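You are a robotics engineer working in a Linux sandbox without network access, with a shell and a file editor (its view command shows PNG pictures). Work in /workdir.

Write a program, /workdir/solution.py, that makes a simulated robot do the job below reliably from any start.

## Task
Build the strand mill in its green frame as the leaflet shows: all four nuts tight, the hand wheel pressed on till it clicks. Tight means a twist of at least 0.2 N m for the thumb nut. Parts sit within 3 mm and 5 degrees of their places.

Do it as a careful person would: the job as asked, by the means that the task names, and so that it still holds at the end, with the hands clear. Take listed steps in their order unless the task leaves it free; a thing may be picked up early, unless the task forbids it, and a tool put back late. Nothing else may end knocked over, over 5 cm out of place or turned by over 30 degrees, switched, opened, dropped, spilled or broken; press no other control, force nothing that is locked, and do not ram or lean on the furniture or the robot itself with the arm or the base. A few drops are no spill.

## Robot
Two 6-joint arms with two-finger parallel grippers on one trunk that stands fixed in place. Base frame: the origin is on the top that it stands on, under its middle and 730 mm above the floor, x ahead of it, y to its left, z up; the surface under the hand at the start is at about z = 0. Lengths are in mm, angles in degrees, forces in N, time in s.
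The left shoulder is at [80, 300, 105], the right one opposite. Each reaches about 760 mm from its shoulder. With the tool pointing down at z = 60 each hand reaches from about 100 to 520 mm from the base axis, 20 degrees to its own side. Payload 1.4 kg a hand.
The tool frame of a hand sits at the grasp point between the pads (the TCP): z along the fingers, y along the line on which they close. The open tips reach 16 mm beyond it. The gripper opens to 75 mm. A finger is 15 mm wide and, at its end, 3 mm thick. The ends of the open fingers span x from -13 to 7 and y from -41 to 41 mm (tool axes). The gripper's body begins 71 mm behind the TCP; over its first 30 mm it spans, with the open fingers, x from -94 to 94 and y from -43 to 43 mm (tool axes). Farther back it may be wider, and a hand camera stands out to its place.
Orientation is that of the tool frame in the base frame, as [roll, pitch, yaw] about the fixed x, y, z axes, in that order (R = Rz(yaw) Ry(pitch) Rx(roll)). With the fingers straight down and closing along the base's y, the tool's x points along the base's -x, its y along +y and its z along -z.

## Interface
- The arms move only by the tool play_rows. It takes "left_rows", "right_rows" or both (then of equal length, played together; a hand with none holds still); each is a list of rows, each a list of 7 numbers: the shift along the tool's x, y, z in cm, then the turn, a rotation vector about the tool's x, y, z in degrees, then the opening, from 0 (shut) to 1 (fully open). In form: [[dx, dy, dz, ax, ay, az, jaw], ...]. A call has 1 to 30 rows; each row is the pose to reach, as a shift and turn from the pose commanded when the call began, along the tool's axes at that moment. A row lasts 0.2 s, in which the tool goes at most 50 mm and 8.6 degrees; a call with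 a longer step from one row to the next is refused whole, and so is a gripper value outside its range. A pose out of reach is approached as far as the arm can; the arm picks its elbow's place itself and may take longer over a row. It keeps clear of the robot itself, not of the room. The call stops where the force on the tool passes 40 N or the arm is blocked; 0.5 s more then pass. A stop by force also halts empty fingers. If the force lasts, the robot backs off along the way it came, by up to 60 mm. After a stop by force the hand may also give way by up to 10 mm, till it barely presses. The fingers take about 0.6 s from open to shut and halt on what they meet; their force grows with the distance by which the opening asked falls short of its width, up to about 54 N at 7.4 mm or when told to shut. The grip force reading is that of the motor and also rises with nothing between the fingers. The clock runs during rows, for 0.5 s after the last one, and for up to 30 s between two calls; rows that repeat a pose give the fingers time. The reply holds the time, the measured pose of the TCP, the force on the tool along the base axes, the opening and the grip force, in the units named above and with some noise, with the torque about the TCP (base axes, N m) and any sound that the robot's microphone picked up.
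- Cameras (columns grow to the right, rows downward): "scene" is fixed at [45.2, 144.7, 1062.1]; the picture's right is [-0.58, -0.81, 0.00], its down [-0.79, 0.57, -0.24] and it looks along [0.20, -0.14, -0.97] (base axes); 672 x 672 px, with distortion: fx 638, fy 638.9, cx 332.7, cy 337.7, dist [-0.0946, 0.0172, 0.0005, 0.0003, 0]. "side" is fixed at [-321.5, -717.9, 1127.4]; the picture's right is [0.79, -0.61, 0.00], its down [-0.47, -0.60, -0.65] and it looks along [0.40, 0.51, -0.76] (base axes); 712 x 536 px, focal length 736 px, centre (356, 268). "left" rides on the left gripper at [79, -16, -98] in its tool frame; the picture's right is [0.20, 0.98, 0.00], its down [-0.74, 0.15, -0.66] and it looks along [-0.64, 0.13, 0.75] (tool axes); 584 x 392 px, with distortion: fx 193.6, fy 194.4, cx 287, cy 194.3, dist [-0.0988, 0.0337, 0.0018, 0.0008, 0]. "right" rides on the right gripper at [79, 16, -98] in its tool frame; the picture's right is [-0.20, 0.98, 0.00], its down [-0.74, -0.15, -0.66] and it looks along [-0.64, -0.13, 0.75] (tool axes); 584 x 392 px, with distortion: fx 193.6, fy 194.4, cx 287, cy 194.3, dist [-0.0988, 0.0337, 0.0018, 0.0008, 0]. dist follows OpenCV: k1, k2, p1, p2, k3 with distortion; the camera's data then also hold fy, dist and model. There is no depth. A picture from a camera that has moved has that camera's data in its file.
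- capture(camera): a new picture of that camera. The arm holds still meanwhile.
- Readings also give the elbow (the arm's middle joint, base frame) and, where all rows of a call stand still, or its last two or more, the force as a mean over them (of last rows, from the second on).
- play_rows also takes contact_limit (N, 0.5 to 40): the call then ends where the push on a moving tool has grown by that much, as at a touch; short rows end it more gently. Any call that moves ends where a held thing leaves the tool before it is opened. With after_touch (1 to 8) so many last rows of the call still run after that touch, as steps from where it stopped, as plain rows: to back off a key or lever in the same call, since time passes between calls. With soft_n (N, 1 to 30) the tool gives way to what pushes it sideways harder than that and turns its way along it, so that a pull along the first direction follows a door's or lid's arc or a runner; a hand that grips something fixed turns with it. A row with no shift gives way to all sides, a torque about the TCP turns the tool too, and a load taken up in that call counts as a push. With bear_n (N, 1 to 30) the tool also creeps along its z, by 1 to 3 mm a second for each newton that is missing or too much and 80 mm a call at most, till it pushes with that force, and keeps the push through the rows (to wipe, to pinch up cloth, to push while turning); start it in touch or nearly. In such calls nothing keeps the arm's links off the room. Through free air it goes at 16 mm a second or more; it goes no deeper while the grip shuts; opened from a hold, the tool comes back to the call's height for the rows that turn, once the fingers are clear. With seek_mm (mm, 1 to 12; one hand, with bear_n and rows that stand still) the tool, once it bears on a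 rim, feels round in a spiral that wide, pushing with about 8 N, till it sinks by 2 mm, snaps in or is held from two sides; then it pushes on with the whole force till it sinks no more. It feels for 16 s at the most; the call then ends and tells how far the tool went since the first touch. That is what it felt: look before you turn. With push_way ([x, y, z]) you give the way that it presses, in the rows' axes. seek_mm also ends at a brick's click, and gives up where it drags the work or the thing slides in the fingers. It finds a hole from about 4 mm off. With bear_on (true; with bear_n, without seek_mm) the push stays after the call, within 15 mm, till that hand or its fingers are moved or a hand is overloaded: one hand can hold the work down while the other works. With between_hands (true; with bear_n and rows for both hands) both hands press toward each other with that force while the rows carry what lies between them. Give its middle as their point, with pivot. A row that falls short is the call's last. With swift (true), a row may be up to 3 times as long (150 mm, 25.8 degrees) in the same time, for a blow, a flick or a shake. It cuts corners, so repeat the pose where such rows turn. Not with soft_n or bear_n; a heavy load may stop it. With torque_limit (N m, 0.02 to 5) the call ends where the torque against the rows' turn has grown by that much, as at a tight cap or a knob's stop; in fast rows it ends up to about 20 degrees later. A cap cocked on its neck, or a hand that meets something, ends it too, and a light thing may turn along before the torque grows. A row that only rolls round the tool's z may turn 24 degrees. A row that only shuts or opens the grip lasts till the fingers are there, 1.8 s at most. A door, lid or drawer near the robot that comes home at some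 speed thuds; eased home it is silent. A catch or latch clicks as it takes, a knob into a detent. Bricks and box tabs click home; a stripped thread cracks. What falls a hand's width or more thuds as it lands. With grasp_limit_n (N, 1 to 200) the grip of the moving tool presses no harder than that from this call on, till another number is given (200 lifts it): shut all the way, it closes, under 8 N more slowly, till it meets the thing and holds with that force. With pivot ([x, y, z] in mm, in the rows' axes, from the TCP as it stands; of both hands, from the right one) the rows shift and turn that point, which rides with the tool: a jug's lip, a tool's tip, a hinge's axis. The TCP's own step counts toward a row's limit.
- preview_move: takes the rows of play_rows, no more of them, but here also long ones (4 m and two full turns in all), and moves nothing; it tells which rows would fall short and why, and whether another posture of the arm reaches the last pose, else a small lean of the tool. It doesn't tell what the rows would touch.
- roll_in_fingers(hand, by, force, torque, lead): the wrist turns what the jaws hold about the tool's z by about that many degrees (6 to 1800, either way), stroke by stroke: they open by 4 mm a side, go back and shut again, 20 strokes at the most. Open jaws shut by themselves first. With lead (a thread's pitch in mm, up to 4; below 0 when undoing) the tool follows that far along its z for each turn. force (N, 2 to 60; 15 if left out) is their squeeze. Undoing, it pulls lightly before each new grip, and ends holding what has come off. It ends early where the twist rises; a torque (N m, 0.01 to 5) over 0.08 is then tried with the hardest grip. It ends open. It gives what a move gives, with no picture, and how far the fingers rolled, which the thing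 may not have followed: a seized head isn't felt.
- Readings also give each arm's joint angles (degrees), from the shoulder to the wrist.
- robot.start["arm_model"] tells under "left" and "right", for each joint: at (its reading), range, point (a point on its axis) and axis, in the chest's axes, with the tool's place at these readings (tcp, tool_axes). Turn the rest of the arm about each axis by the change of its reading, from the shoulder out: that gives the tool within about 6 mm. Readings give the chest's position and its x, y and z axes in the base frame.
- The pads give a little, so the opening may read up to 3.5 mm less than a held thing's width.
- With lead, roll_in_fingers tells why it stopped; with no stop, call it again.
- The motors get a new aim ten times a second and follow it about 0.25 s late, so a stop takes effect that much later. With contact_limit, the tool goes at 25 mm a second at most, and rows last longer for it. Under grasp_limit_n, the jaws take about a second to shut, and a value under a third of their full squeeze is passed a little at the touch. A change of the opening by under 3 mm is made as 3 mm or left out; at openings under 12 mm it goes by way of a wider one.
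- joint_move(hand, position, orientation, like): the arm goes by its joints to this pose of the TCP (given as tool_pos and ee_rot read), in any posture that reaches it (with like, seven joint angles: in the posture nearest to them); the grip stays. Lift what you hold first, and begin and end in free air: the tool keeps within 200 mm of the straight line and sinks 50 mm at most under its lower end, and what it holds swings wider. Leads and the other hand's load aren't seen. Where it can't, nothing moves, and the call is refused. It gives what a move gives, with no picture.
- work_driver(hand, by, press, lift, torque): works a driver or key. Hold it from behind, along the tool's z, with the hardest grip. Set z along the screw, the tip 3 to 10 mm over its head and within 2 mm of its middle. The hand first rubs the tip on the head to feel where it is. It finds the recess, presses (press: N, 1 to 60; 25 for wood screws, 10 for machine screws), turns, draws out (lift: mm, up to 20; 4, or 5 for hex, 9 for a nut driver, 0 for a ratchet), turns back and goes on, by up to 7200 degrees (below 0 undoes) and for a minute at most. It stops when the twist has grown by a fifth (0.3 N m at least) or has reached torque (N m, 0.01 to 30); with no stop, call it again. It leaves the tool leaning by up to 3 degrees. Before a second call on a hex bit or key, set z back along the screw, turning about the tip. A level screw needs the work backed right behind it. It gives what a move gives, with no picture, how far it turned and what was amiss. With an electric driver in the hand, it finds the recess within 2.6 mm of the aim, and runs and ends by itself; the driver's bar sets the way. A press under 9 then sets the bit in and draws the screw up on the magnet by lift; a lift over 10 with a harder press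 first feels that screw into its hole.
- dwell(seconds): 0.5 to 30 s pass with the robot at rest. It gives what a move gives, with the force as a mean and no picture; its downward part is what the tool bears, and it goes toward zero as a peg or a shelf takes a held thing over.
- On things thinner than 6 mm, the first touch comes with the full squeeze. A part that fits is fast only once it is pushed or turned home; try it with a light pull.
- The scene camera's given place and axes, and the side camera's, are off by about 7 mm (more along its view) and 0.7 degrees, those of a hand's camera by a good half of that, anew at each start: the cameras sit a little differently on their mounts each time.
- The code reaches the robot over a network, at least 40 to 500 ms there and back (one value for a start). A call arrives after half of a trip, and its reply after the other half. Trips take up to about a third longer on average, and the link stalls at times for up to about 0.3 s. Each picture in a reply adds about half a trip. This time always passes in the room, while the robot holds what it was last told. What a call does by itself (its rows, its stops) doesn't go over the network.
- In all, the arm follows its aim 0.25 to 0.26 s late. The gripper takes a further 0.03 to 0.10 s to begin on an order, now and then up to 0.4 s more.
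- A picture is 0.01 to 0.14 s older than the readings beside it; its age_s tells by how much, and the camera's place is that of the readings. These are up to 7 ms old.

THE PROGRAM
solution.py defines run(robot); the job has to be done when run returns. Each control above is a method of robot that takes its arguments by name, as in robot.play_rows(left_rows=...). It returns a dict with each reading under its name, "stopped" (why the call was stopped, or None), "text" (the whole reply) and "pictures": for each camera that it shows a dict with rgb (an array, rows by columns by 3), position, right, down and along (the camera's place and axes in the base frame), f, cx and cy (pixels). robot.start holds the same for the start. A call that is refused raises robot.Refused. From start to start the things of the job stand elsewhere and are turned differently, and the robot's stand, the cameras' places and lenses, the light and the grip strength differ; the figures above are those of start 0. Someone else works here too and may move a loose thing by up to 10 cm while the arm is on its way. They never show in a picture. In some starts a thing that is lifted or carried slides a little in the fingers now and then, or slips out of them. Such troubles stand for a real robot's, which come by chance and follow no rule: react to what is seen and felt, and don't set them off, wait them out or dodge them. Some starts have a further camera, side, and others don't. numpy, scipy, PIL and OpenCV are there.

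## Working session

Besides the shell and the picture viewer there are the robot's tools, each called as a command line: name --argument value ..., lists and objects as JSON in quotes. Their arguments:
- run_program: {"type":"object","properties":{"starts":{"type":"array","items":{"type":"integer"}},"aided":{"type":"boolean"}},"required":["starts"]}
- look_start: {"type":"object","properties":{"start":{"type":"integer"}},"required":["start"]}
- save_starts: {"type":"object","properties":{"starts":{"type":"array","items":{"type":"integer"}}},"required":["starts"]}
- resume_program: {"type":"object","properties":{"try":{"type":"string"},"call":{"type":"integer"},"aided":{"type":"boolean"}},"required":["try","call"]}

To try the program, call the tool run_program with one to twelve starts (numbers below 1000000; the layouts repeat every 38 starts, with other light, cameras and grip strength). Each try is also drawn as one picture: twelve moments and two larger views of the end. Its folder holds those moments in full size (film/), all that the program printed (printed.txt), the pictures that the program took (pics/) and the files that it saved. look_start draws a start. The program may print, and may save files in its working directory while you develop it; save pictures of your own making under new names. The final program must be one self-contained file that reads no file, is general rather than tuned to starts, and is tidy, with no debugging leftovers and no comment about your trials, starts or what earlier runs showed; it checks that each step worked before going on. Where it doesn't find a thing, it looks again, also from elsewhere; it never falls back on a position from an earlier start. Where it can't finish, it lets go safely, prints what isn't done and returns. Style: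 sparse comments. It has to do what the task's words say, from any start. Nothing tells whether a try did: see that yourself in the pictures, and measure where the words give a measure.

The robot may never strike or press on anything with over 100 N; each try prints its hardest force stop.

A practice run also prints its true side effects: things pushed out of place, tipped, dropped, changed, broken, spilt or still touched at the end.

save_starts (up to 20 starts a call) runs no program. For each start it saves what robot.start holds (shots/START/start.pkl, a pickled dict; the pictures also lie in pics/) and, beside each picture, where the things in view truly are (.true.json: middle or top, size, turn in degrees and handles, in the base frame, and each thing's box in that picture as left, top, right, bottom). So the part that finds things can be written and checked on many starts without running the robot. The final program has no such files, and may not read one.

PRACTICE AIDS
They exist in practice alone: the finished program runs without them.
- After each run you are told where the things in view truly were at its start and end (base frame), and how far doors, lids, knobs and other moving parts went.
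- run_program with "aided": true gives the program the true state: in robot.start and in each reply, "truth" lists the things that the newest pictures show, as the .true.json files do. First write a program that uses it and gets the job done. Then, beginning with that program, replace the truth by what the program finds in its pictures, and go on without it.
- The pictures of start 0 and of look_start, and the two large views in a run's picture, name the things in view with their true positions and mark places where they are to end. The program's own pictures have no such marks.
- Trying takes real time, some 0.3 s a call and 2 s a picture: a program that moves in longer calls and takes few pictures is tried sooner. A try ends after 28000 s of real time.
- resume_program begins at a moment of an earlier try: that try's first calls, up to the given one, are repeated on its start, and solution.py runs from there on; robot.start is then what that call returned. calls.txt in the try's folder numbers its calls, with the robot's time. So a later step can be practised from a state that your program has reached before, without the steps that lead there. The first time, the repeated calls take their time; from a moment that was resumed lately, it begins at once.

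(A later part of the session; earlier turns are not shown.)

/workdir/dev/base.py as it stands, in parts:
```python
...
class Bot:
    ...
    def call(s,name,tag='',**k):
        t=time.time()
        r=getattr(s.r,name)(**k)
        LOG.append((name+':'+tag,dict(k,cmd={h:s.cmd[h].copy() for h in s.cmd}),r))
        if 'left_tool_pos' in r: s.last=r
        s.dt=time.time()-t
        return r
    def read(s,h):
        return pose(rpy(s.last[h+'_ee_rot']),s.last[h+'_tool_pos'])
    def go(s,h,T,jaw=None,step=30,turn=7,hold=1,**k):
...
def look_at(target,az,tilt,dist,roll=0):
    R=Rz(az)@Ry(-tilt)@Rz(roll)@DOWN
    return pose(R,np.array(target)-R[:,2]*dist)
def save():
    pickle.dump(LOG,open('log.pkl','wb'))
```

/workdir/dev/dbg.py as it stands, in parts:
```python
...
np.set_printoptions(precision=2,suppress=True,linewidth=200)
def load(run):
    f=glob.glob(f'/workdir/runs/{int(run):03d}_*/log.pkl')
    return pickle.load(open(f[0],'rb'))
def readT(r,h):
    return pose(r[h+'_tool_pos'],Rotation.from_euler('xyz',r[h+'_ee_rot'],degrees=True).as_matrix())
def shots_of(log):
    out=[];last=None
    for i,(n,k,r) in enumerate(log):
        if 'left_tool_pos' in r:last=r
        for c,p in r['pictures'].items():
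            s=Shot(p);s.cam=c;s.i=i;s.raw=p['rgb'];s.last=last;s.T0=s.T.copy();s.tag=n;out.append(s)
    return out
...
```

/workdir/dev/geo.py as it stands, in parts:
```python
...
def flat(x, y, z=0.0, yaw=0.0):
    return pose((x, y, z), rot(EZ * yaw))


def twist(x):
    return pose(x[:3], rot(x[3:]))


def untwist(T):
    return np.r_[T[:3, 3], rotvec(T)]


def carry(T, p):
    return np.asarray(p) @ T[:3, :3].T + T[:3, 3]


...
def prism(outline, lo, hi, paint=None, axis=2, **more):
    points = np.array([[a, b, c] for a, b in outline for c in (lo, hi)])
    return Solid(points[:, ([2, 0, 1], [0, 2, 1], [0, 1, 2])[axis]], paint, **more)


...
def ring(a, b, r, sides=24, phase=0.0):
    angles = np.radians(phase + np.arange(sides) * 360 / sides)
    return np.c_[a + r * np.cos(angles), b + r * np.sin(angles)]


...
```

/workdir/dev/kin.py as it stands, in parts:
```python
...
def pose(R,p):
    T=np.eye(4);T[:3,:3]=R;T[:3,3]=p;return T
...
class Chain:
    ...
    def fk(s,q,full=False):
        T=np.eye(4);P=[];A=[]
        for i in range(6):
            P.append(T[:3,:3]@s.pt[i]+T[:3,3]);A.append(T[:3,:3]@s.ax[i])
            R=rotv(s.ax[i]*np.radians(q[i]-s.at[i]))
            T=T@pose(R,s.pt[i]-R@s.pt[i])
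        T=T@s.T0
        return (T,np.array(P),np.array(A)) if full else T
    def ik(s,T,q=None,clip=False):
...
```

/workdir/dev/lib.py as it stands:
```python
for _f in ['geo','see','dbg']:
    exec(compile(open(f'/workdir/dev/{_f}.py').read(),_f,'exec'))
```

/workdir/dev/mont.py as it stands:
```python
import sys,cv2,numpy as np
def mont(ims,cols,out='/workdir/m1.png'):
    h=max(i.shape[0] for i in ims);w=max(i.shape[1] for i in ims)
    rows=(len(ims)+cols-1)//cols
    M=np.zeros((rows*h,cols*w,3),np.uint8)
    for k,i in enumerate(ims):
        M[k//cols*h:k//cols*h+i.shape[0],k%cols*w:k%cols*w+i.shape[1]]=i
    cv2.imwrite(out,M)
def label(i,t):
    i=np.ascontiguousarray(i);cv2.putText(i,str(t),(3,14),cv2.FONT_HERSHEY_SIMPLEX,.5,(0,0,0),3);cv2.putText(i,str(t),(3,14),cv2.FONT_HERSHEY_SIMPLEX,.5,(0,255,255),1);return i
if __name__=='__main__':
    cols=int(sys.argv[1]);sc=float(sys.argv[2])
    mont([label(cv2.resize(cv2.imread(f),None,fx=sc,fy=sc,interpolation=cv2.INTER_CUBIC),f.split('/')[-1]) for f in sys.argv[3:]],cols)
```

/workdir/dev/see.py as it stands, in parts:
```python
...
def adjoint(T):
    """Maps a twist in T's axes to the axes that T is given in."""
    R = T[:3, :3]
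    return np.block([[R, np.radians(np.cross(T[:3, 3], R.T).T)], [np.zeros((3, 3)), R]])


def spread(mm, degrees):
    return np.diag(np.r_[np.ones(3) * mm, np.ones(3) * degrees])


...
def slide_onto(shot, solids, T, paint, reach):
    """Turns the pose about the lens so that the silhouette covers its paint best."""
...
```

run_program --starts '[1,8,12]' --aided true

```text
start 1: the program ran to its end; ended at 229 s after 149 calls; force stops 0; side effects: none; picture: runs/006_start1/film.png
truly, at the start (base frame, mm): brass bearing block middle [171.0, 30.0, 13.0], turned -66.0 degrees; black spacer block middle [427.0, 75.0, 16.0], turned 49.0 degrees; brass bearing block middle [341.0, 169.0, 13.0], turned -119.0 degrees; brass bearing block middle [225.0, 134.0, 13.0], turned 13.0 degrees; black spacer block middle [96.0, 22.0, 16.0], turned -149.0 degrees; brass bearing block middle [425.0, 214.0, 13.0], turned -82.0 degrees; steel roller middle [253.0, 334.0, 25.0], turned 0.0 degrees; red rubber roller middle [317.0, 345.0, 25.0], turned 0.0 degrees; clamp bar middle [365.0, -146.0, 18.0], turned -90.0 degrees; clamp bar middle [365.0, -204.0, 18.0], turned -90.0 degrees; blue strand guide middle [335.0, -310.0, 46.0], turned -90.0 degrees; thumb nut middle [189.0, -294.0, 8.0], turned -147.0 degrees; thumb nut middle [423.0, -9.0, 8.0], turned 77.0 degrees; thumb nut middle [244.0, -107.0, 8.0], turned 5.0 degrees; thumb nut middle [278.0, -304.0, 8.0], turned 15.0 degrees; wooden hand wheel middle [102.0, -119.0, 16.0], turned -178.0 degrees
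truly, at the end (base frame, mm): brass bearing block middle [171.0, 30.0, 13.0], turned -66.0 degrees; black spacer block middle [427.0, 75.0, 16.0], turned 49.0 degrees; brass bearing block middle [341.0, 169.0, 13.0], turned -119.0 degrees; brass bearing block middle [225.0, 134.0, 13.0], turned 13.0 degrees; black spacer block middle [96.0, 22.0, 16.0], turned -149.0 degrees; brass bearing block middle [425.0, 214.0, 13.0], turned -82.0 degrees; steel roller middle [253.0, 334.0, 25.0], turned 0.0 degrees; red rubber roller middle [317.0, 345.0, 25.0], turned 0.0 degrees; clamp bar middle [365.0, -146.0, 18.0], turned -90.0 degrees; clamp bar middle [365.0, -204.0, 18.0], turned -90.0 degrees; blue strand guide middle [335.0, -310.0, 46.0], turned -90.0 degrees; thumb nut middle [189.0, -294.0, 8.0], turned -147.0 degrees; thumb nut middle [423.0, -9.0, 8.0], turned 77.0 degrees; thumb nut middle [244.0, -107.0, 8.0], turned 5.0 degrees; thumb nut middle [278.0, -304.0, 8.0], turned 15.0 degrees; wooden hand wheel middle [102.0, -119.0, 16.0], turned -178.0 degrees

start 8: the program ran to its end; ended at 221 s after 149 calls; force stops 0; side effects: none; picture: runs/006_start8/film.png
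truly, at the start (base frame, mm): brass bearing block middle [204.0, 147.0, 13.0], turned -18.0 degrees; black spacer block middle [80.0, 31.0, 16.0], turned 96.0 degrees; brass bearing block middle [427.0, 162.0, 13.0], turned -77.0 degrees; brass bearing block middle [243.0, 210.0, 13.0], turned -139.0 degrees; black spacer block middle [353.0, 135.0, 16.0], turned 112.0 degrees; brass bearing block middle [302.0, 142.0, 13.0], turned -105.0 degrees; steel roller middle [253.0, 334.0, 25.0], turned 0.0 degrees; red rubber roller middle [317.0, 345.0, 25.0], turned 0.0 degrees; clamp bar middle [365.0, -146.0, 18.0], turned -90.0 degrees; clamp bar middle [365.0, -204.0, 18.0], turned -90.0 degrees; blue strand guide middle [335.0, -310.0, 46.0], turned -90.0 degrees; thumb nut middle [212.0, -5.0, 8.0], turned -124.0 degrees; thumb nut middle [146.0, -157.0, 8.0], turned 114.0 degrees; thumb nut middle [272.0, -111.0, 8.0], turned 152.0 degrees; thumb nut middle [475.0, -214.0, 8.0], turned -71.0 degrees; wooden hand wheel middle [404.0, -81.0, 16.0], turned -131.0 degrees
truly, at the end (base frame, mm): brass bearing block middle [204.0, 147.0, 13.0], turned -18.0 degrees; black spacer block middle [80.0, 31.0, 16.0], turned 96.0 degrees; brass bearing block middle [427.0, 162.0, 13.0], turned -77.0 degrees; brass bearing block middle [243.0, 210.0, 13.0], turned -139.0 degrees; black spacer block middle [353.0, 135.0, 16.0], turned 112.0 degrees; brass bearing block middle [302.0, 142.0, 13.0], turned -105.0 degrees; steel roller middle [253.0, 334.0, 25.0], turned 0.0 degrees; red rubber roller middle [317.0, 345.0, 25.0], turned 0.0 degrees; clamp bar middle [365.0, -146.0, 18.0], turned -90.0 degrees; clamp bar middle [365.0, -204.0, 18.0], turned -90.0 degrees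; blue strand guide middle [335.0, -310.0, 46.0], turned -90.0 degrees; thumb nut middle [212.0, -5.0, 8.0], turned -124.0 degrees; thumb nut middle [146.0, -157.0, 8.0], turned 114.0 degrees; thumb nut middle [272.0, -111.0, 8.0], turned 152.0 degrees; thumb nut middle [475.0, -214.0, 8.0], turned -71.0 degrees; wooden hand wheel middle [404.0, -81.0, 16.0], turned -131.0 degrees

start 12: the program ran to its end; ended at 224 s after 149 calls; force stops 0; side effects: none; picture: runs/006_start12/film.png
truly, at the start (base frame, mm): brass bearing block middle [450.0, 261.0, 13.0], turned -97.0 degrees; black spacer block middle [276.0, -158.0, 16.0], turned 140.0 degrees; brass bearing block middle [400.0, 168.0, 13.0], turned -55.0 degrees; brass bearing block middle [214.0, 13.0, 13.0], turned -28.0 degrees; black spacer block middle [171.0, 4.0, 16.0], turned -8.0 degrees; brass bearing block middle [351.0, 211.0, 13.0], turned -108.0 degrees; steel roller middle [253.0, 334.0, 25.0], turned 0.0 degrees; red rubber roller middle [317.0, 345.0, 25.0], turned 0.0 degrees; clamp bar middle [365.0, -146.0, 18.0], turned -90.0 degrees; clamp bar middle [365.0, -204.0, 18.0], turned -90.0 degrees; blue strand guide middle [335.0, -310.0, 46.0], turned -90.0 degrees; thumb nut middle [176.0, -238.0, 8.0], turned 28.0 degrees; thumb nut middle [236.0, -346.0, 8.0], turned -138.0 degrees; thumb nut middle [115.0, -48.0, 8.0], turned -3.0 degrees; thumb nut middle [424.0, -66.0, 8.0], turned 53.0 degrees; wooden hand wheel middle [400.0, -407.0, 16.0], turned -84.0 degrees
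truly, at the end (base frame, mm): brass bearing block middle [450.0, 261.0, 13.0], turned -97.0 degrees; black spacer block middle [276.0, -158.0, 16.0], turned 140.0 degrees; brass bearing block middle [400.0, 168.0, 13.0], turned -55.0 degrees; brass bearing block middle [214.0, 13.0, 13.0], turned -28.0 degrees; black spacer block middle [171.0, 4.0, 16.0], turned -8.0 degrees; brass bearing block middle [351.0, 211.0, 13.0], turned -108.0 degrees; steel roller middle [253.0, 334.0, 25.0], turned 0.0 degrees; red rubber roller middle [317.0, 345.0, 25.0], turned 0.0 degrees; clamp bar middle [365.0, -146.0, 18.0], turned -90.0 degrees; clamp bar middle [365.0, -204.0, 18.0], turned -90.0 degrees; blue strand guide middle [335.0, -310.0, 46.0], turned -90.0 degrees; thumb nut middle [176.0, -238.0, 8.0], turned 28.0 degrees; thumb nut middle [236.0, -346.0, 8.0], turned -138.0 degrees; thumb nut middle [115.0, -48.0, 8.0], turned -3.0 degrees; thumb nut middle [424.0, -66.0, 8.0], turned 53.0 degrees; wooden hand wheel middle [400.0, -407.0, 16.0], turned -84.0 degrees
```

```bash
ls /workdir/runs
```

```text
003_start1
004_start4
005_start4
006_start1
006_start12
006_start8
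```

```bash
cd /workdir/dev && cat > parts.py <<'EOF'

# ---------------------------------------------------------------- the kit, in the frame's axes:
# x from the guide's pocket toward the towers, y along the rollers (the wheel is at -y), z up

TOWER_Y, STUD_X, SLOT_Z, POST_Z, STUD_Z, POCKET_X = 45.0, 26.0, 44.0, 127.0, 146.0, -58.0


def frame_shape():
    solids = [box((-74.7, 49.7), pm(79.7), (0, 10), "green", bevel=1.5),
              box((-68, -48), pm(27), (10, 30.7), "green", bevel=1.5, cuts=[box((-61.6, -54.4), pm(20.6), (10, 30.7))])]
    for s in (-1, 1):
        ys = s * 39, s * 51
        solids.append(box(pm(37), ys, (10, SLOT_Z), "green", bevel=1.5))
        for t in (-1, 1):
            solids += [box((t * 10.3, t * 37), ys, (SLOT_Z, POST_Z), "green", bevel=1.5),
                       prism(ring(t * STUD_X, s * TOWER_Y, 2.9, 16), POST_Z, STUD_Z - 0.3, "steel"),
                       prism(ring(t * 50.5 - 12.5, s * 68, 6.7, 6), 10, 14.7, "steel")]
    return solids


def block_shape(height, paint, grooves):
    cuts = [box((s * 9.85, s * 14.5), pm(6.45), pm(height / 2)) for s in (-1, 1)]
    cuts += [prism([(x, s * (height / 2 + z)) for x, z in ring(0, 0, 5.5, 20) if z < 1e-6], *pm(9.4), axis=1)
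             for s in grooves]
    return [box(pm(14.5), pm(9.4), pm(height / 2), paint, bevel=0.4, cuts=cuts)]


FRAME = frame_shape()
EOF
sed -i "s/\['geo','see','dbg'\]/['geo','see','parts','dbg']/" lib.py
sed -i "s/def load(run):/def load(run,st='*'):/; s/_\*\/log.pkl/_start{st}\/log.pkl/" dbg.py
cat > t6.py <<'EOF'
from lib import *
out={}
for st in (1,8,12):
    S=[s for s in shots_of(load(6,st)) if s.tag.endswith('cal')]
    M=flat(335,0);rows=[]
    for s in S:
        T=inv(s.T)@M;tool=readT(s.last,s.cam)
        D=adjoint(inv(M)@tool)@spread(10,4);best=None
        for T1 in (T,slide_onto(s,FRAME,T,'green',40)):
            f=Fit(s,[(FRAME,T1)],0,D,(24,16,10,6,4,3,2,2),mean=T)
            if best is None or f.count>best.count:best=f
        f=best
        rows.append(dict(h=s.cam,T=f.T,info=f.info,cam=s.T,tool=tool,q=np.array(s.last[s.cam+'_joint angles'])[[0,1,3,4,5,6]],score=f.score,count=f.count,i=s.i))
    print(st,np.array([r['score'] for r in rows]))
    out[st]=rows
pickle.dump(out,open('cal.pkl','wb'))
for st,rows in out.items():
  for h in('left','right'):
    E=np.array([untwist(inv(r['tool'])@M@inv(r['T'])@inv(r['cam'])@r['tool']) for r in rows if r['h']==h and r['score']>.4])
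    print(st,h,E.mean(0),E.std(0))
EOF
python3 t6.py
```

```text
1 [0.73 0.78 0.71 0.81 0.8  0.74 0.76 0.84 0.7  0.74 0.66 0.72 0.82 0.74 0.77 0.8  0.78 0.72 0.75 0.72 0.69 0.82 0.78 0.7  0.73 0.78 0.69 0.76 0.78 0.82 0.71 0.77 0.8  0.71 0.74 0.8  0.59 0.72 0.75
 0.69 0.65 0.7  0.72 0.72 0.71 0.66 0.72 0.69 0.7  0.66 0.77 0.74 0.68 0.5  0.61 0.7  0.71 0.77 0.77 0.72 0.73 0.73 0.71 0.7  0.65 0.78 0.66 0.69 0.78 0.73 0.72 0.73]
8 [0.76 0.8  0.73 0.73 0.83 0.75 0.74 0.84 0.74 0.79 0.72 0.81 0.81 0.74 0.78 0.82 0.82 0.78 0.78 0.81 0.68 0.8  0.82 0.75 0.75 0.82 0.77 0.83 0.76 0.9  0.77 0.83 0.85 0.74 0.75 0.87 0.73 0.79 0.81
 0.84 0.75 0.75 0.74 0.86 0.79 0.51 0.82 0.85 0.79 0.74 0.9  0.62 0.8  0.56 0.7  0.8  0.82 0.82 0.88 0.82 0.79 0.61 0.61 0.75 0.7  0.85 0.74 0.75 0.88 0.8  0.81 0.82]
12 [0.72 0.72 0.73 0.72 0.76 0.65 0.73 0.73 0.63 0.69 0.66 0.68 0.77 0.59 0.56 0.67 0.68 0.71 0.72 0.73 0.61 0.74 0.73 0.71 0.6  0.73 0.71 0.72 0.76 0.75 0.59 0.73 0.75 0.64 0.72 0.75 0.66 0.72 0.72
 0.67 0.65 0.75 0.68 0.76 0.71 0.5  0.79 0.84 0.69 0.7  0.85 0.61 0.69 0.47 0.61 0.76 0.76 0.77 0.85 0.78 0.74 0.6  0.58 0.69 0.75 0.86 0.67 0.69 0.84 0.79 0.78 0.68]
1 left [-0.64 -1.23  7.28 -1.54  0.27 -0.99] [2.03 1.98 1.25 0.7  1.3  0.46]
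1 right [  8.08 -10.36  -3.27   0.92  -1.25  -2.34] [3.17 2.74 1.66 1.   0.84 0.3 ]
8 left [-8.02  0.19  9.57 -2.64 -0.08 -0.03] [2.04 3.26 1.52 0.87 2.21 0.38]
8 right [-1.73 -1.85  2.59  0.43 -1.61 -3.09] [1.67 2.54 1.7  1.37 0.8  0.53]
12 left [ -1.3  -10.84   0.33   1.44  -0.87   0.91] [9.27 3.97 2.46 0.83 1.19 0.41]
12 right [ 10.46 -14.61  -1.38   0.16   1.59  -1.5 ] [10.47  6.69  3.81  1.66  0.98  0.84]
```

```bash
cd /workdir/dev && cat > t7.py <<'EOF'
from lib import *
import kin
from scipy.optimize import least_squares
out=pickle.load(open('cal.pkl','rb'))
M=flat(335,0)
def about(p,a,d):
    R=rot(a*d);return pose(p-R@p,R)
def prep(st,h):
    log=load(6,st);c=kin.Chain(log[0][2]['arm_model'][h],np.array([0,0,105.]))
    rows=[r for r in out[st] if r['h']==h and r['score']>.55];qp=None
    for r in rows:
        F,P,A=c.fk(r['q'],True);r['P'],r['A']=P,A;r['fkerr']=untwist(inv(F)@r['tool'])
        com=[((P[1]+P[2])/2,1.4),((P[2]+P[3])/2,1.0),(P[3]*.5+P[4]*.5,.45),(P[4]*.5+P[5]*.5,.4),(carry(F,(-44,0,-100)),.7)]
        r['tau']=np.array([sum(np.cross(x-P[j],[0,0,-9.81*m])@A[j] for x,m in com[max(j-1,0):])/1000 for j in range(6)])
        prev=[x[2] for x in log[:r['i']] if 'left_tool_pos' in x[2]][-2]
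        r['dir']=np.sign(r['q']-np.array(prev[h+'_joint angles'])[[0,1,3,4,5,6]])
    return rows
def model(x,r,terms):
    p=dict(zip(terms,x.reshape(-1,6)));z=np.zeros(6)
    d=p.get('off',z)+p.get('sag',z)*r['tau']+p.get('gain',z)*(r['q']-[0,10,100,60,90,0])/57.3+p.get('lash',z)*r['dir']+p.get('sin',z)*np.sin(np.radians(r['q']))+p.get('cos',z)*np.cos(np.radians(r['q']))
    T=twist(p.get('base',z)) if 'base' in p else np.eye(4)
    if 'mill' in p: T=M@twist(p['mill']*[1,1,0,0,0,1])@inv(M)
    for j in range(6):T=T@about(r['P'][j],r['A'][j],d[j])
    return T@r['tool']@twist(p.get('mount',z))@inv(r['tool'])@r['cam']
SIG=dict(off=3,sag=1,gain=2,lash=1,base=np.array([10,10,10,1,1,1]),mount=np.array([5,5,5,1,1,1]),sin=1,cos=1,mill=10)
def solve(rows,terms):
    for r in rows:
        r['L']=np.linalg.cholesky(inv(inv(r['info']+1e-3*np.eye(6))+np.diag([.1]*3+[.05]*3)**2)).T
    sg=np.concatenate([np.ones(6)*SIG[t] for t in terms])
    def err(x):return np.array([untwist(inv(r['T'])@inv(model(x,r,terms))@M) for r in rows])
    def f(x):return np.r_[np.concatenate([r['L']@e for r,e in zip(rows,err(x))]),x/sg]
    o=least_squares(f,np.zeros(6*len(terms)),loss='soft_l1',f_scale=3,max_nfev=12)
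    E=np.array([untwist(inv(model(o.x,r,terms)@inv(r['cam'])@r['tool'])@M@inv(r['T'])@inv(r['cam'])@r['tool']) for r in rows])
    return o,E
if __name__=='__main__':
  for st in (1,8,12):
    for h in('left','right'):
        rows=prep(st,h);print('==',st,h,len(rows),np.std([r['fkerr'] for r in rows],0))
        for terms in (['off','mount'],['off','mount','sag'],['off','mount','sag','lash'],['off','mount','sag','lash','gain','base']):
            o,E=solve(rows,terms)
            print(terms,'%.0f'%o.cost,1.48*np.median(np.abs(E),0))
            if len(terms)>=4:print('   ',*[f'{t}{v}' for t,v in zip(terms,o.x.reshape(-1,6))])
EOF
python3 t7.py
```

```text
== 1 left 36 [0.15 0.22 0.22 0.05 0.05 0.05]
['off', 'mount'] 2450 [2.91 1.72 3.02 0.3  0.83 0.26]
['off', 'mount', 'sag'] 2139 [2.47 2.09 2.01 0.36 0.7  0.19]
['off', 'mount', 'sag', 'lash'] 1724 [1.68 2.1  1.66 0.38 0.48 0.22]
    off[ 0.44  2.68 -3.87  1.3   0.92  2.74] mount[-0.14  0.84  2.66 -0.65 -0.42  1.23] sag[-0.   -0.13  0.4  -0.17 -0.52  0.02] lash[-0.21  0.01 -0.02 -0.06 -0.2  -0.07]
['off', 'mount', 'sag', 'lash', 'gain', 'base'] 488 [1.04 0.73 0.42 0.16 0.21 0.29]
    off[-0.09  0.94  0.07 -0.45  0.79  0.55] mount[ 0.08  0.93 -0.11 -0.3  -0.35 -1.24] sag[-0.    0.03  0.11  0.54  0.06  0.  ] lash[-0.08 -0.01 -0.   -0.02 -0.08  0.01] gain[-0.7  -0.89 -0.24  0.41 -0.42 -0.09] base[-0.18 -1.97 -0.11  0.25 -0.86 -1.2 ]
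== 1 right 35 [0.22 0.24 0.2  0.05 0.04 0.05]
['off', 'mount'] 1884 [2.   2.21 1.12 0.36 0.3  0.33]
['off', 'mount', 'sag'] 1266 [1.66 1.37 0.93 0.32 0.21 0.28]
['off', 'mount', 'sag', 'lash'] 2548 [5.41 3.58 1.14 0.67 1.52 0.3 ]
    off[-0.49 -2.41 -0.15 -0.6   1.02 -2.05] mount[ 1.7  -1.88 -0.77  0.44  0.15 -0.6 ] sag[0.   0.17 0.29 0.09 1.84 0.  ] lash[ 0.02 -0.   -0.03 -0.11 -0.22 -0.01]
['off', 'mount', 'sag', 'lash', 'gain', 'base'] 506 [0.86 0.51 0.74 0.17 0.15 0.26]
    off[-0.7  -0.44 -0.12 -0.93  1.17 -2.69] mount[ 3.95 -4.41 -0.66 -0.2  -0.22  0.66] sag[ 0.    0.    0.34 -0.09  0.32 -0.  ] lash[-0.07  0.02  0.03 -0.02 -0.08 -0.07] gain[ 0.68  0.75 -0.3  -0.43 -0.97  0.14] base[ 0.72 -2.56 -0.33  0.59 -1.42  0.36]
== 8 left 36 [0.2  0.22 0.21 0.06 0.06 0.05]
['off', 'mount'] 3075 [3.31 1.63 3.32 0.36 0.96 0.24]
['off', 'mount', 'sag'] 2509 [2.37 2.21 2.   0.41 0.82 0.26]
['off', 'mount', 'sag', 'lash'] 2043 [2.28 2.19 2.05 0.47 0.68 0.23]
    off[ 1.13  3.08 -3.64  0.81  2.73  0.24] mount[-5.19 -0.13  4.29 -0.87  0.01 -0.89] sag[ 0.   -0.17  0.33 -0.07 -1.54 -0.01] lash[-0.23  0.05 -0.01 -0.06 -0.23 -0.13]
['off', 'mount', 'sag', 'lash', 'gain', 'base'] 1897 [1.64 1.57 2.2  0.41 0.37 0.35]
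    off[ 0.21  0.54  0.11 -0.24  2.28  0.62] mount[-0.9  -0.04  0.24 -0.75 -0.74 -0.58] sag[-0.    0.02  0.06 -0.18 -0.21  0.  ] lash[-0.09 -0.04  0.03 -0.   -0.05 -0.13] gain[-0.53 -0.42  0.24  0.21  0.39 -0.08] base[ 0.11 -0.34 -0.07  0.94  0.06 -1.17]
== 8 right 35 [0.19 0.23 0.19 0.05 0.06 0.05]
['off', 'mount'] 2397 [1.69 2.79 1.36 0.46 0.24 0.15]
['off', 'mount', 'sag'] 2338 [1.69 4.75 1.61 0.84 0.23 0.33]
['off', 'mount', 'sag', 'lash'] 1436 [1.06 2.01 0.85 0.32 0.22 0.24]
    off[ 0.55 -2.97  3.69 -2.85  1.42 -2.99] mount[-4.5   0.93  0.24 -0.33 -0.12  0.28] sag[-0.    0.18 -0.1   0.    1.34 -0.  ] lash[ 0.06 -0.06 -0.04 -0.01 -0.02  0.08]
['off', 'mount', 'sag', 'lash', 'gain', 'base'] 520 [0.45 0.71 0.47 0.09 0.11 0.2 ]
    off[ 0.66  0.2   0.95 -2.31  1.12 -1.38] mount[-4.39  0.17  2.24 -0.31  0.06 -1.43] sag[ 0.   -0.05  0.09 -0.15  0.45  0.  ] lash[-0.07 -0.01  0.02 -0.02 -0.09 -0.04] gain[ 0.43  0.93 -0.3  -0.36 -0.05  0.07] base[ 0.28 -2.84 -1.28  0.35 -0.83 -0.75]
== 12 left 36 [0.19 0.19 0.24 0.05 0.04 0.05]
['off', 'mount'] 1462 [2.8  1.32 0.88 0.45 0.69 0.58]
['off', 'mount', 'sag'] 2086 [2.79 1.65 2.13 0.55 0.61 0.65]
['off', 'mount', 'sag', 'lash'] 1305 [3.   1.42 1.07 0.44 0.61 0.58]
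    off[ 0.88  0.05  0.52 -2.12 -1.95  0.06] mount[-0.16 -1.18  0.23 -0.49 -0.32  0.68] sag[-0.    0.02 -0.14  0.98  1.02 -0.  ] lash[-0.14  0.02  0.04  0.03 -0.1  -0.07]
['off', 'mount', 'sag', 'lash', 'gain', 'base'] 289 [0.61 0.52 0.38 0.12 0.11 0.11]
    off[-0.59 -0.21  0.41 -1.57 -1.84 -1.63] mount[-1.51  0.39 -1.71  0.18 -0.2  -0.39] sag[-0.    0.01  0.    0.17  1.31  0.01] lash[-0.07  0.01  0.   -0.01 -0.06  0.01] gain[ 0.4   0.24 -0.23 -0.33  0.32  0.01] base[ -4.33 -10.21  -3.39   0.06  -0.52   0.23]
== 12 right 34 [0.22 0.21 0.21 0.05 0.05 0.05]
['off', 'mount'] 2743 [4.59 2.3  2.06 0.7  0.52 1.43]
['off', 'mount', 'sag'] 2734 [4.61 3.24 2.51 0.85 0.51 1.52]
['off', 'mount', 'sag', 'lash'] 2649 [3.56 3.88 2.   1.   0.47 1.54]
    off[-2.08 -0.9   0.1   1.91  0.23 -1.37] mount[ 0.19 -0.68 -0.72 -0.42 -0.39 -0.85] sag[ 0.    0.07  0.13  1.03  0.7  -0.  ] lash[-0.09 -0.13 -0.16 -0.08 -0.21 -0.26]
['off', 'mount', 'sag', 'lash', 'gain', 'base'] 3074 [5.13 5.85 2.47 1.61 0.77 2.15]
    off[-1.08 -0.36  0.03  1.11  0.25 -0.97] mount[ 0.   -0.24 -0.37 -0.3  -0.01 -0.79] sag[-0.   -0.01  0.23  0.86  0.24 -0.  ] lash[-0.07 -0.02 -0.05 -0.14 -0.19 -0.17] gain[-0.8   0.32 -0.34  0.08 -0.54 -0.68] base[ 0.17 -0.35  0.22 -0.01 -0.4  -0.57]
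```

```bash
cd /workdir/dev && cat > t8.py <<'EOF'
from t7 import *
def solve(rows,terms):
    for r in rows:
        r['L']=np.linalg.cholesky(inv(inv(r['info']+1e-3*np.eye(6))+np.diag([.1]*3+[.05]*3)**2)).T
    sg=np.concatenate([np.ones(6)*SIG[t] for t in terms])
    def f(x):return np.array([r['L']@untwist(inv(r['T'])@inv(model(x,r,terms))@M) for r in rows])
    x=np.zeros(len(sg));F=f(x)
    J=np.stack([(f(x+1e-3*e)-F)/1e-3 for e in np.eye(len(x))],-1)
    w=np.ones(len(rows))
    for it in range(8):
        A=(J*w[:,None,None]).reshape(-1,len(x));b=(F*w[:,None]).ravel()
        x=x-np.linalg.solve(A.T@A+np.diag(sg**-2.),A.T@b+x/sg**2);F=f(x)
        n=norm(F,axis=1);w=1/np.sqrt(1+(n/np.median(n)/2)**4)
    E=np.array([untwist(inv(model(x,r,terms)@inv(r['cam'])@r['tool'])@M@inv(r['T'])@inv(r['cam'])@r['tool']) for r in rows])
    return x,np.median(n),E
if __name__=='__main__':
  for st in (1,8,12):
    for h in('left','right'):
        rows=prep(st,h);print('==',st,h)
        for terms in (['off','mount','base'],['off','mount','base','sag'],['off','mount','base','sag','lash'],['off','mount','base','sag','lash','gain'],['off','mount','base','sag','lash','sin','cos']):
            x,c,E=solve(rows,terms)
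            print(terms[3:],'%.1f'%c,1.48*np.median(np.abs(E),0))
            if 'gain' in terms:print('   ',*[f'{t}{v}' for t,v in zip(terms,x.reshape(-1,6))])
EOF
python3 t8.py
```

```text
== 1 left
[] 5.2 [0.41 0.42 0.44 0.13 0.14 0.15]
['sag'] 4.5 [0.56 0.49 0.26 0.08 0.07 0.14]
['sag', 'lash'] 4.0 [0.35 0.43 0.3  0.12 0.09 0.12]
['sag', 'lash', 'gain'] 3.4 [0.31 0.36 0.27 0.11 0.09 0.12]
    off[-0.28 -0.14  1.01  0.96  0.9   1.07] mount[-0.28  2.2  -0.69 -0.15 -0.37 -0.52] base[ 6.52 -9.68 -4.17 -0.05 -1.11 -0.41] sag[ 0.    0.1  -0.06  0.24  0.12 -0.02] lash[-0.09 -0.01 -0.01 -0.01 -0.09  0.01] gain[ 0.18 -0.84 -0.26 -0.22 -0.41  0.03]
['sag', 'lash', 'sin', 'cos'] 3.3 [0.32 0.36 0.23 0.11 0.07 0.12]
== 1 right
[] 6.0 [0.65 0.55 0.9  0.21 0.22 0.13]
['sag'] 5.1 [0.46 0.5  0.4  0.09 0.14 0.14]
['sag', 'lash'] 3.3 [0.47 0.31 0.36 0.06 0.1  0.12]
['sag', 'lash', 'gain'] 3.5 [0.52 0.36 0.4  0.04 0.14 0.11]
    off[ 0.27  4.46 -4.23 -0.59  1.16 -1.3 ] mount[ 4.04 -5.23 -2.72 -0.11 -0.19 -0.61] base[-0.13 -6.25 -4.42  0.24 -1.1  -0.04] sag[ 0.   -0.6   0.81 -0.23 -0.65 -0.01] lash[-0.09 -0.01  0.   -0.01 -0.06 -0.02] gain[ 0.06  4.98 -0.34 -0.26 -1.01  0.  ]
['sag', 'lash', 'sin', 'cos'] 2.4 [0.4  0.31 0.31 0.06 0.1  0.1 ]
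== 8 left
[] 5.3 [0.59 0.61 0.54 0.14 0.18 0.1 ]
['sag'] 4.3 [0.44 0.43 0.42 0.09 0.11 0.1 ]
['sag', 'lash'] 3.3 [0.4  0.46 0.42 0.08 0.1  0.1 ]
['sag', 'lash', 'gain'] 2.8 [0.4  0.48 0.25 0.1  0.1  0.1 ]
    off[ 0.19  0.39 -0.06  1.18  2.81  0.41] mount[-5.45  3.31  1.63 -0.28  0.02 -0.62] base[  5.8  -12.65  -5.32  -0.16  -1.09  -0.46] sag[ 0.    0.02  0.05  0.14 -1.97  0.01] lash[-0.08  0.01  0.01 -0.01 -0.08 -0.02] gain[ 0.13 -0.22 -0.33 -0.38 -1.32 -0.05]
['sag', 'lash', 'sin', 'cos'] 3.1 [0.37 0.41 0.27 0.09 0.09 0.1 ]
== 8 right
[] 5.8 [0.49 0.66 0.76 0.22 0.2  0.14]
['sag'] 4.2 [0.48 0.56 0.33 0.09 0.09 0.14]
['sag', 'lash'] 3.5 [0.23 0.43 0.43 0.07 0.09 0.14]
['sag', 'lash', 'gain'] 4.1 [0.32 0.52 0.32 0.09 0.15 0.14]
    off[ 0.53  5.27 -6.04 -0.72  1.03 -1.93] mount[-4.62  1.03  4.77 -0.23  0.04 -0.83] base[-4.09 -6.36 -5.79  0.3  -0.84 -0.22] sag[ 0.   -0.68  0.94 -0.37  1.44  0.  ] lash[-0.06 -0.02  0.    0.   -0.08 -0.03] gain[ 0.01  5.5  -0.35 -0.22  0.1   0.03]
['sag', 'lash', 'sin', 'cos'] 3.1 [0.38 0.45 0.29 0.09 0.08 0.12]
== 12 left
[] 4.5 [0.65 0.56 0.68 0.1  0.16 0.15]
['sag'] 3.5 [0.57 0.44 0.62 0.11 0.11 0.13]
['sag', 'lash'] 3.4 [0.5  0.44 0.67 0.07 0.09 0.11]
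['sag', 'lash', 'gain'] 3.0 [0.48 0.39 0.5  0.08 0.09 0.12]
    off[-0.36  0.64 -0.93 -1.38 -1.87 -1.25] mount[-1.54  0.7  -1.15  0.2  -0.19  0.01] base[-5.54 -8.47 -3.92  0.09 -0.51  0.24] sag[ 0.   -0.05  0.12  0.16  0.63  0.01] lash[-0.05  0.    0.   -0.01 -0.04 -0.02] gain[ 0.1   0.5  -0.25 -0.28 -0.08  0.02]
['sag', 'lash', 'sin', 'cos'] 2.6 [0.5  0.45 0.48 0.09 0.11 0.12]
== 12 right
[] 8.0 [0.48 0.61 0.89 0.2  0.19 0.16]
['sag'] 5.7 [0.52 0.67 0.48 0.08 0.11 0.15]
['sag', 'lash'] 4.0 [0.37 0.5  0.47 0.12 0.1  0.11]
['sag', 'lash', 'gain'] 3.0 [0.42 0.4  0.35 0.08 0.11 0.1 ]
    off[-0.53 -0.64 -0.16  3.42 -0.11 -1.68] mount[ 2.07  0.66 -5.85 -0.26 -0.66  0.25] base[12.16 -8.64 -7.01  0.04 -0.33  0.49] sag[ 0.    0.06  0.07 -0.02 -3.69  0.02] lash[-0.06 -0.03 -0.   -0.   -0.09 -0.02] gain[-0.14 -0.43 -0.3  -0.36 -2.14 -0.05]
['sag', 'lash', 'sin', 'cos'] 2.9 [0.37 0.4  0.32 0.08 0.11 0.11]
```

```bash
cd /workdir/dev && cat > t9.py <<'EOF'
from lib import *
import kin
for st in (1,8,12):
  log=load(6,st)
  for h in('left','right'):
    c=kin.Chain(log[0][2]['arm_model'][h],np.array([0,0,105.]))
    E=[];D=[];qp=None;Q=[]
    for n,k,r in log:
        if n.startswith('play_rows') and h+'_rows' in k:
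            q0=np.array(r[h+'_joint angles'])[[0,1,3,4,5,6]]
            qm,_=c.ik(readT(r,h),q0);qc,_=c.ik(k['cmd'][h],q0)
            rows=np.array(k[h+'_rows']);n=len(rows)-2
            if qp is not None and n>1:
                Tp=Tc@twist(np.r_[rows[n-2,:3]*10,rows[n-2,3:6]]);qq,_=c.ik(Tp,q0)
                E.append(qm-qc);D.append(qc-qq);Q.append(q0)
            qp=qc;Tc=k['cmd'][h]
    E=np.array(E);D=np.array(D)
    out=[]
    for j in range(6):
        ok=np.abs(D[:,j])>.5
        A=np.c_[np.sign(D[ok,j]),np.ones(ok.sum())];x=np.linalg.lstsq(A,E[ok,j],rcond=None)[0]
        out.append((*x,np.std(E[ok,j]-A@x)))
    print(st,h,'dead',np.array(out)[:,0],'bias',np.array(out)[:,1],'res',np.array(out)[:,2])
print(np.c_[D,E][:12])
EOF
python3 t9.py
cat > e4.py <<'EOF'
def run(robot):
    np.set_printoptions(precision=2,suppress=True,linewidth=200)
    b=Bot(robot)
    try:
        h='left';c=b.chain[h]
        def err():
            q0=np.array(b.last[h+'_joint angles'])[J]
            return b.read(h)[:3,3]-T[:3,3],c.ik(b.read(h),q0)[0]-c.ik(b.cmd[h],q0)[0]
        T=look_at([300,120,190],0,20,0)
        b.go(h,T);print(*err())
        for i in range(3):
            b.call('dwell',seconds=1);print('dwell',*err())
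        for ax in (0,1,2):
            for d in (.5,1,1.5,2,2.5,3,2.5,2,1.5,1,.5,0,-.5,-1,0):
                U=T.copy();U[ax,3]+=d;r=b.go(h,U,hold=1);print(ax,d,*err(),r[h+'_ft_force'])
        b.go(h,look_at([250,380,200],20,20,0))
        b.go(h,look_at([335,60,200],-40,10,0))
        for az,t,p in ((60,60,[300,-70,180]),(80,65,[330,-60,200]),(45,65,[260,-30,200])):
            r=b.go('right',look_at(p,az,t,0));print(r['stopped'])
            b.call('capture',tag='grip',camera='right')
        b.go('right',look_at([300,-90,190],65,60,0))
        for az,t,jaw in ((0,5,1),(0,5,0),(-90,10,1),(-90,10,0),(40,10,1),(-130,10,1)):
            r=b.go(h,look_at([335,60,170],az,t,0),jaw=jaw,hold=4);print(r['stopped'])
            b.call('capture',tag='grip',camera='right');b.call('capture',tag='own',camera='left')
    finally:
        save()
EOF
cat kin.py base.py e4.py > ../solution.py
```

```text
1 left dead [-0.06 -0.12 -0.12 -0.16 -0.25 -0.26] bias [ 0.05 -0.09  0.05 -0.03  0.02  0.07] res [0.2  0.19 0.32 0.25 0.18 0.25]
1 right dead [ 0.03 -0.05 -0.04 -0.25 -0.23 -0.32] bias [ 0.06 -0.03  0.07  0.04  0.03  0.04] res [0.16 0.21 0.29 0.2  0.17 0.2 ]
8 left dead [-0.06 -0.14 -0.14 -0.3  -0.24 -0.31] bias [ 0.05 -0.09  0.13  0.05 -0.03 -0.02] res [0.22 0.21 0.31 0.22 0.16 0.2 ]
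8 right dead [-0.02 -0.14 -0.14 -0.22 -0.28 -0.34] bias [ 0.01 -0.    0.12 -0.06  0.07  0.02] res [0.21 0.2  0.37 0.23 0.19 0.26]
12 left dead [-0.07 -0.15 -0.11 -0.35 -0.21 -0.26] bias [ 0.1   0.06 -0.01  0.02  0.06  0.15] res [0.12 0.16 0.23 0.17 0.17 0.16]
12 right dead [ 0.03 -0.09 -0.04 -0.28 -0.28 -0.29] bias [ 0.01 -0.03 -0.01  0.05  0.    0.09] res [0.14 0.16 0.23 0.23 0.16 0.18]
[[  5.96   3.15  -2.44  -0.17   2.08   5.61   0.2   -0.18   0.14   0.17  -0.18  -0.07]
 [ -1.12  -1.43   2.84  -3.82  -0.47  -8.34   0.23   0.01   0.03   0.18   0.24   0.56]
 [ -0.    -3.24   0.44   3.04  -3.98  -5.04  -0.09  -0.05   0.01  -0.34   0.12   0.32]
 [  0.94   7.57  -6.78   1.74  -2.78  -1.89  -0.06  -0.23   0.5   -0.97   0.25   0.34]
 [  0.23  -2.11   0.8    1.32   0.49   6.15  -0.06  -0.08   0.09  -0.32  -0.18  -0.43]
 [ -2.71   1.24   0.63  -3.88   3.18  -1.26   0.16  -0.42   0.21   0.15  -0.11   0.43]
 [  0.92   0.1   -0.28   1.87  -3.48  -4.86   0.11  -0.09  -0.05  -0.26   0.51   0.58]
 [  1.83   0.09  -0.35   2.9    1.2    8.93   0.41   0.15  -0.24   0.02   0.01   0.21]
 [  0.17   1.56  -1.33   0.55   0.16  -6.44   0.05  -0.12   0.05  -0.11  -0.17   0.52]
 [ -6.68   4.18  -6.08   4.25  -6.88 -10.49  -0.16   0.12  -0.26   0.05   0.25   0.15]
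 [  7.17  -0.63   1.11  -0.87   6.3   11.13  -0.01   0.04  -0.14   0.26  -0.37  -0.27]
 [  0.13   1.1   -1.     0.5   -0.88   6.66   0.03  -0.    -0.25   0.11   0.37  -0.28]]
```

run_program --starts '[1]' --aided true

```text
start 1: the program ran to its end; ended at 101 s after 76 calls; force stops 0; side effects: none; picture: runs/007_start1/film.png
truly, at the start (base frame, mm): brass bearing block middle [171.0, 30.0, 13.0], turned -66.0 degrees; black spacer block middle [427.0, 75.0, 16.0], turned 49.0 degrees; brass bearing block middle [341.0, 169.0, 13.0], turned -119.0 degrees; brass bearing block middle [225.0, 134.0, 13.0], turned 13.0 degrees; black spacer block middle [96.0, 22.0, 16.0], turned -149.0 degrees; brass bearing block middle [425.0, 214.0, 13.0], turned -82.0 degrees; steel roller middle [253.0, 334.0, 25.0], turned 0.0 degrees; red rubber roller middle [317.0, 345.0, 25.0], turned 0.0 degrees; clamp bar middle [365.0, -146.0, 18.0], turned -90.0 degrees; clamp bar middle [365.0, -204.0, 18.0], turned -90.0 degrees; blue strand guide middle [335.0, -310.0, 46.0], turned -90.0 degrees; thumb nut middle [189.0, -294.0, 8.0], turned -147.0 degrees; thumb nut middle [423.0, -9.0, 8.0], turned 77.0 degrees; thumb nut middle [244.0, -107.0, 8.0], turned 5.0 degrees; thumb nut middle [278.0, -304.0, 8.0], turned 15.0 degrees; wooden hand wheel middle [102.0, -119.0, 16.0], turned -178.0 degrees
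truly, at the end (base frame, mm): brass bearing block middle [171.0, 30.0, 13.0], turned -66.0 degrees; black spacer block middle [427.0, 75.0, 16.0], turned 49.0 degrees; brass bearing block middle [341.0, 169.0, 13.0], turned -119.0 degrees; brass bearing block middle [225.0, 134.0, 13.0], turned 13.0 degrees; black spacer block middle [96.0, 22.0, 16.0], turned -149.0 degrees; brass bearing block middle [425.0, 214.0, 13.0], turned -82.0 degrees; steel roller middle [253.0, 334.0, 25.0], turned 0.0 degrees; red rubber roller middle [317.0, 345.0, 25.0], turned 0.0 degrees; clamp bar middle [365.0, -146.0, 18.0], turned -90.0 degrees; clamp bar middle [365.0, -204.0, 18.0], turned -90.0 degrees; blue strand guide middle [335.0, -310.0, 46.0], turned -90.0 degrees; thumb nut middle [189.0, -294.0, 8.0], turned -147.0 degrees; thumb nut middle [423.0, -9.0, 8.0], turned 77.0 degrees; thumb nut middle [244.0, -107.0, 8.0], turned 5.0 degrees; thumb nut middle [278.0, -304.0, 8.0], turned 15.0 degrees; wooden hand wheel middle [102.0, -119.0, 16.0], turned -178.0 degrees
5] [-0.19  0.03  0.09 -0.22 -0.47 -0.11] [1.2, -1.3, 1.9]
0 0 [-0.7 -0.5 -0.2] [-0.09 -0.13  0.18 -0.12 -0.44 -0.  ] [-0.9, 0.6, -1.0]
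1 0.5 [-0.7 -0.5 -0.1] [-0.01 -0.06  0.08 -0.08 -0.41  0.07] [-0.9, 1.0, -1.1]
1 1 [-0.2  0.5 -0.2] [-0.14 -0.04  0.09 -0.11 -0.42  0.04] [1.7, -1.4, 1.9]
1 1.5 [-0.3  0.6 -0.1] [-0.07  0.    0.01 -0.07 -0.4   0.11] [0.2, -0.3, -0.8]
1 2 [-0.3  1.1 -0.1] [-0.06  0.15 -0.15  0.12 -0.35  0.25] [1.8, -1.3, 1.4]
1 2.5 [-0.4  1.1 -0.1] [ 0.03  0.2  -0.21  0.14 -0.33  0.34] [1.7, -0.9, 1.3]
1 3 [-0.5  1.9  0.6] [ 0.03 -0.02 -0.12  0.06 -0.26  0.39] [2.3, -1.9, 2.7]
1 2.5 [0.  2.4 0.5] [-0.19 -0.08 -0.03 -0.01 -0.32  0.18] [-1.8, 0.6, -1.4]
1 2 [-0.3  1.9  0.5] [-0.15 -0.13  0.02  0.   -0.31  0.21] [-0.9, 0.5, -0.7]
1 1.5 [-0.5  1.2  0.7] [-0.1  -0.14 -0.01  0.01 -0.35  0.06] [-0.4, 0.6, -0.7]
1 1 [-0.5  1.1  0.7] [-0.16 -0.2   0.05 -0.   -0.37  0.  ] [-1.0, 1.8, -1.9]
1 0.5 [-0.5 -0.1  0.8] [-0.06 -0.1  -0.07  0.02 -0.37  0.01] [-1.1, 2.0, -1.7]
1 0 [-0.4 -0.2  0.8] [-0.18 -0.21  0.04 -0.07 -0.48 -0.12] [-1.0, 2.0, -1.4]
1 -0.5 [-0.7 -0.4  0.6] [-0.14 -0.25  0.12 -0.04 -0.39 -0.07] [0.5, 0.7, 0.9]
1 -1 [-0.7 -1.6  0.8] [-0.03 -0.14 -0.04  0.03 -0.36  0.03] [-0.6, 2.3, -2.0]
1 0 [ 0.1 -0.5  0.5] [-0.14 -0.03 -0.08 -0.04 -0.36  0.02] [0.1, 0.4, 0.6]
2 0.5 [ 0.  -0.4  0.5] [-0.15 -0.09  0.1  -0.16 -0.36  0.02] [1.0, -0.2, -0.2]
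2 1 [-0.3 -0.4  1.3] [-0.11 -0.11  0.05 -0.06 -0.33  0.16] [-0.4, 0.2, -1.3]
2 1.5 [-0.3 -0.4  1.3] [-0.11 -0.14  0.19 -0.18 -0.33  0.16] [-0.4, 1.0, -1.2]
2 2 [-0.3 -0.3  1.8] [-0.12 -0.15  0.21 -0.18 -0.33  0.14] [0.7, 0.6, -1.8]
2 2.5 [-0.2 -1.1  2.9] [-0.02 -0.13  0.06 -0.2  -0.35  0.11] [-1.9, 1.5, -1.5]
2 3 [ 0.6 -0.8  3.8] [-0.11  0.17 -0.36  0.1  -0.28  0.06] [1.4, -0.2, 1.1]
2 2.5 [ 0.  -0.5  3. ] [-0.08  0.15 -0.29  0.2  -0.25  0.13] [1.4, -0.3, 1.0]
2 2 [ 0.  -0.5  3. ] [-0.08  0.18 -0.43  0.32 -0.25  0.13] [0.9, -1.5, 1.4]
2 1.5 [-0.9 -0.1  1.4] [-0.05  0.24 -0.28  0.46 -0.29  0.13] [1.1, -1.1, 1.8]
2 1 [-0.9  0.   1. ] [-0.07  0.23 -0.3   0.48 -0.29  0.12] [1.6, -0.8, 2.1]
2 0.5 [-0.9  0.4  0.5] [-0.13  0.17 -0.24  0.47 -0.31  0.05] [2.0, -1.5, 1.9]
2 0 [-0.9  0.4  0.4] [-0.13  0.2  -0.36  0.56 -0.31  0.05] [2.2, -1.5, 0.9]
2 -0.5 [-0.7  0.5 -0.5] [-0.17  0.19 -0.26  0.46 -0.32  0.01] [1.6, -2.1, 1.2]
2 -1 [-0.7  0.5 -1.3] [-0.17  0.17 -0.17  0.39 -0.32  0.01] [1.9, -0.8, 1.5]
2 0 [-0.8  0.5 -1.3] [-0.16  0.1   0.14  0.15 -0.32  0.03] [0.9, -1.9, 2.3]
None
None
None
None
None
None
None
None
None
```

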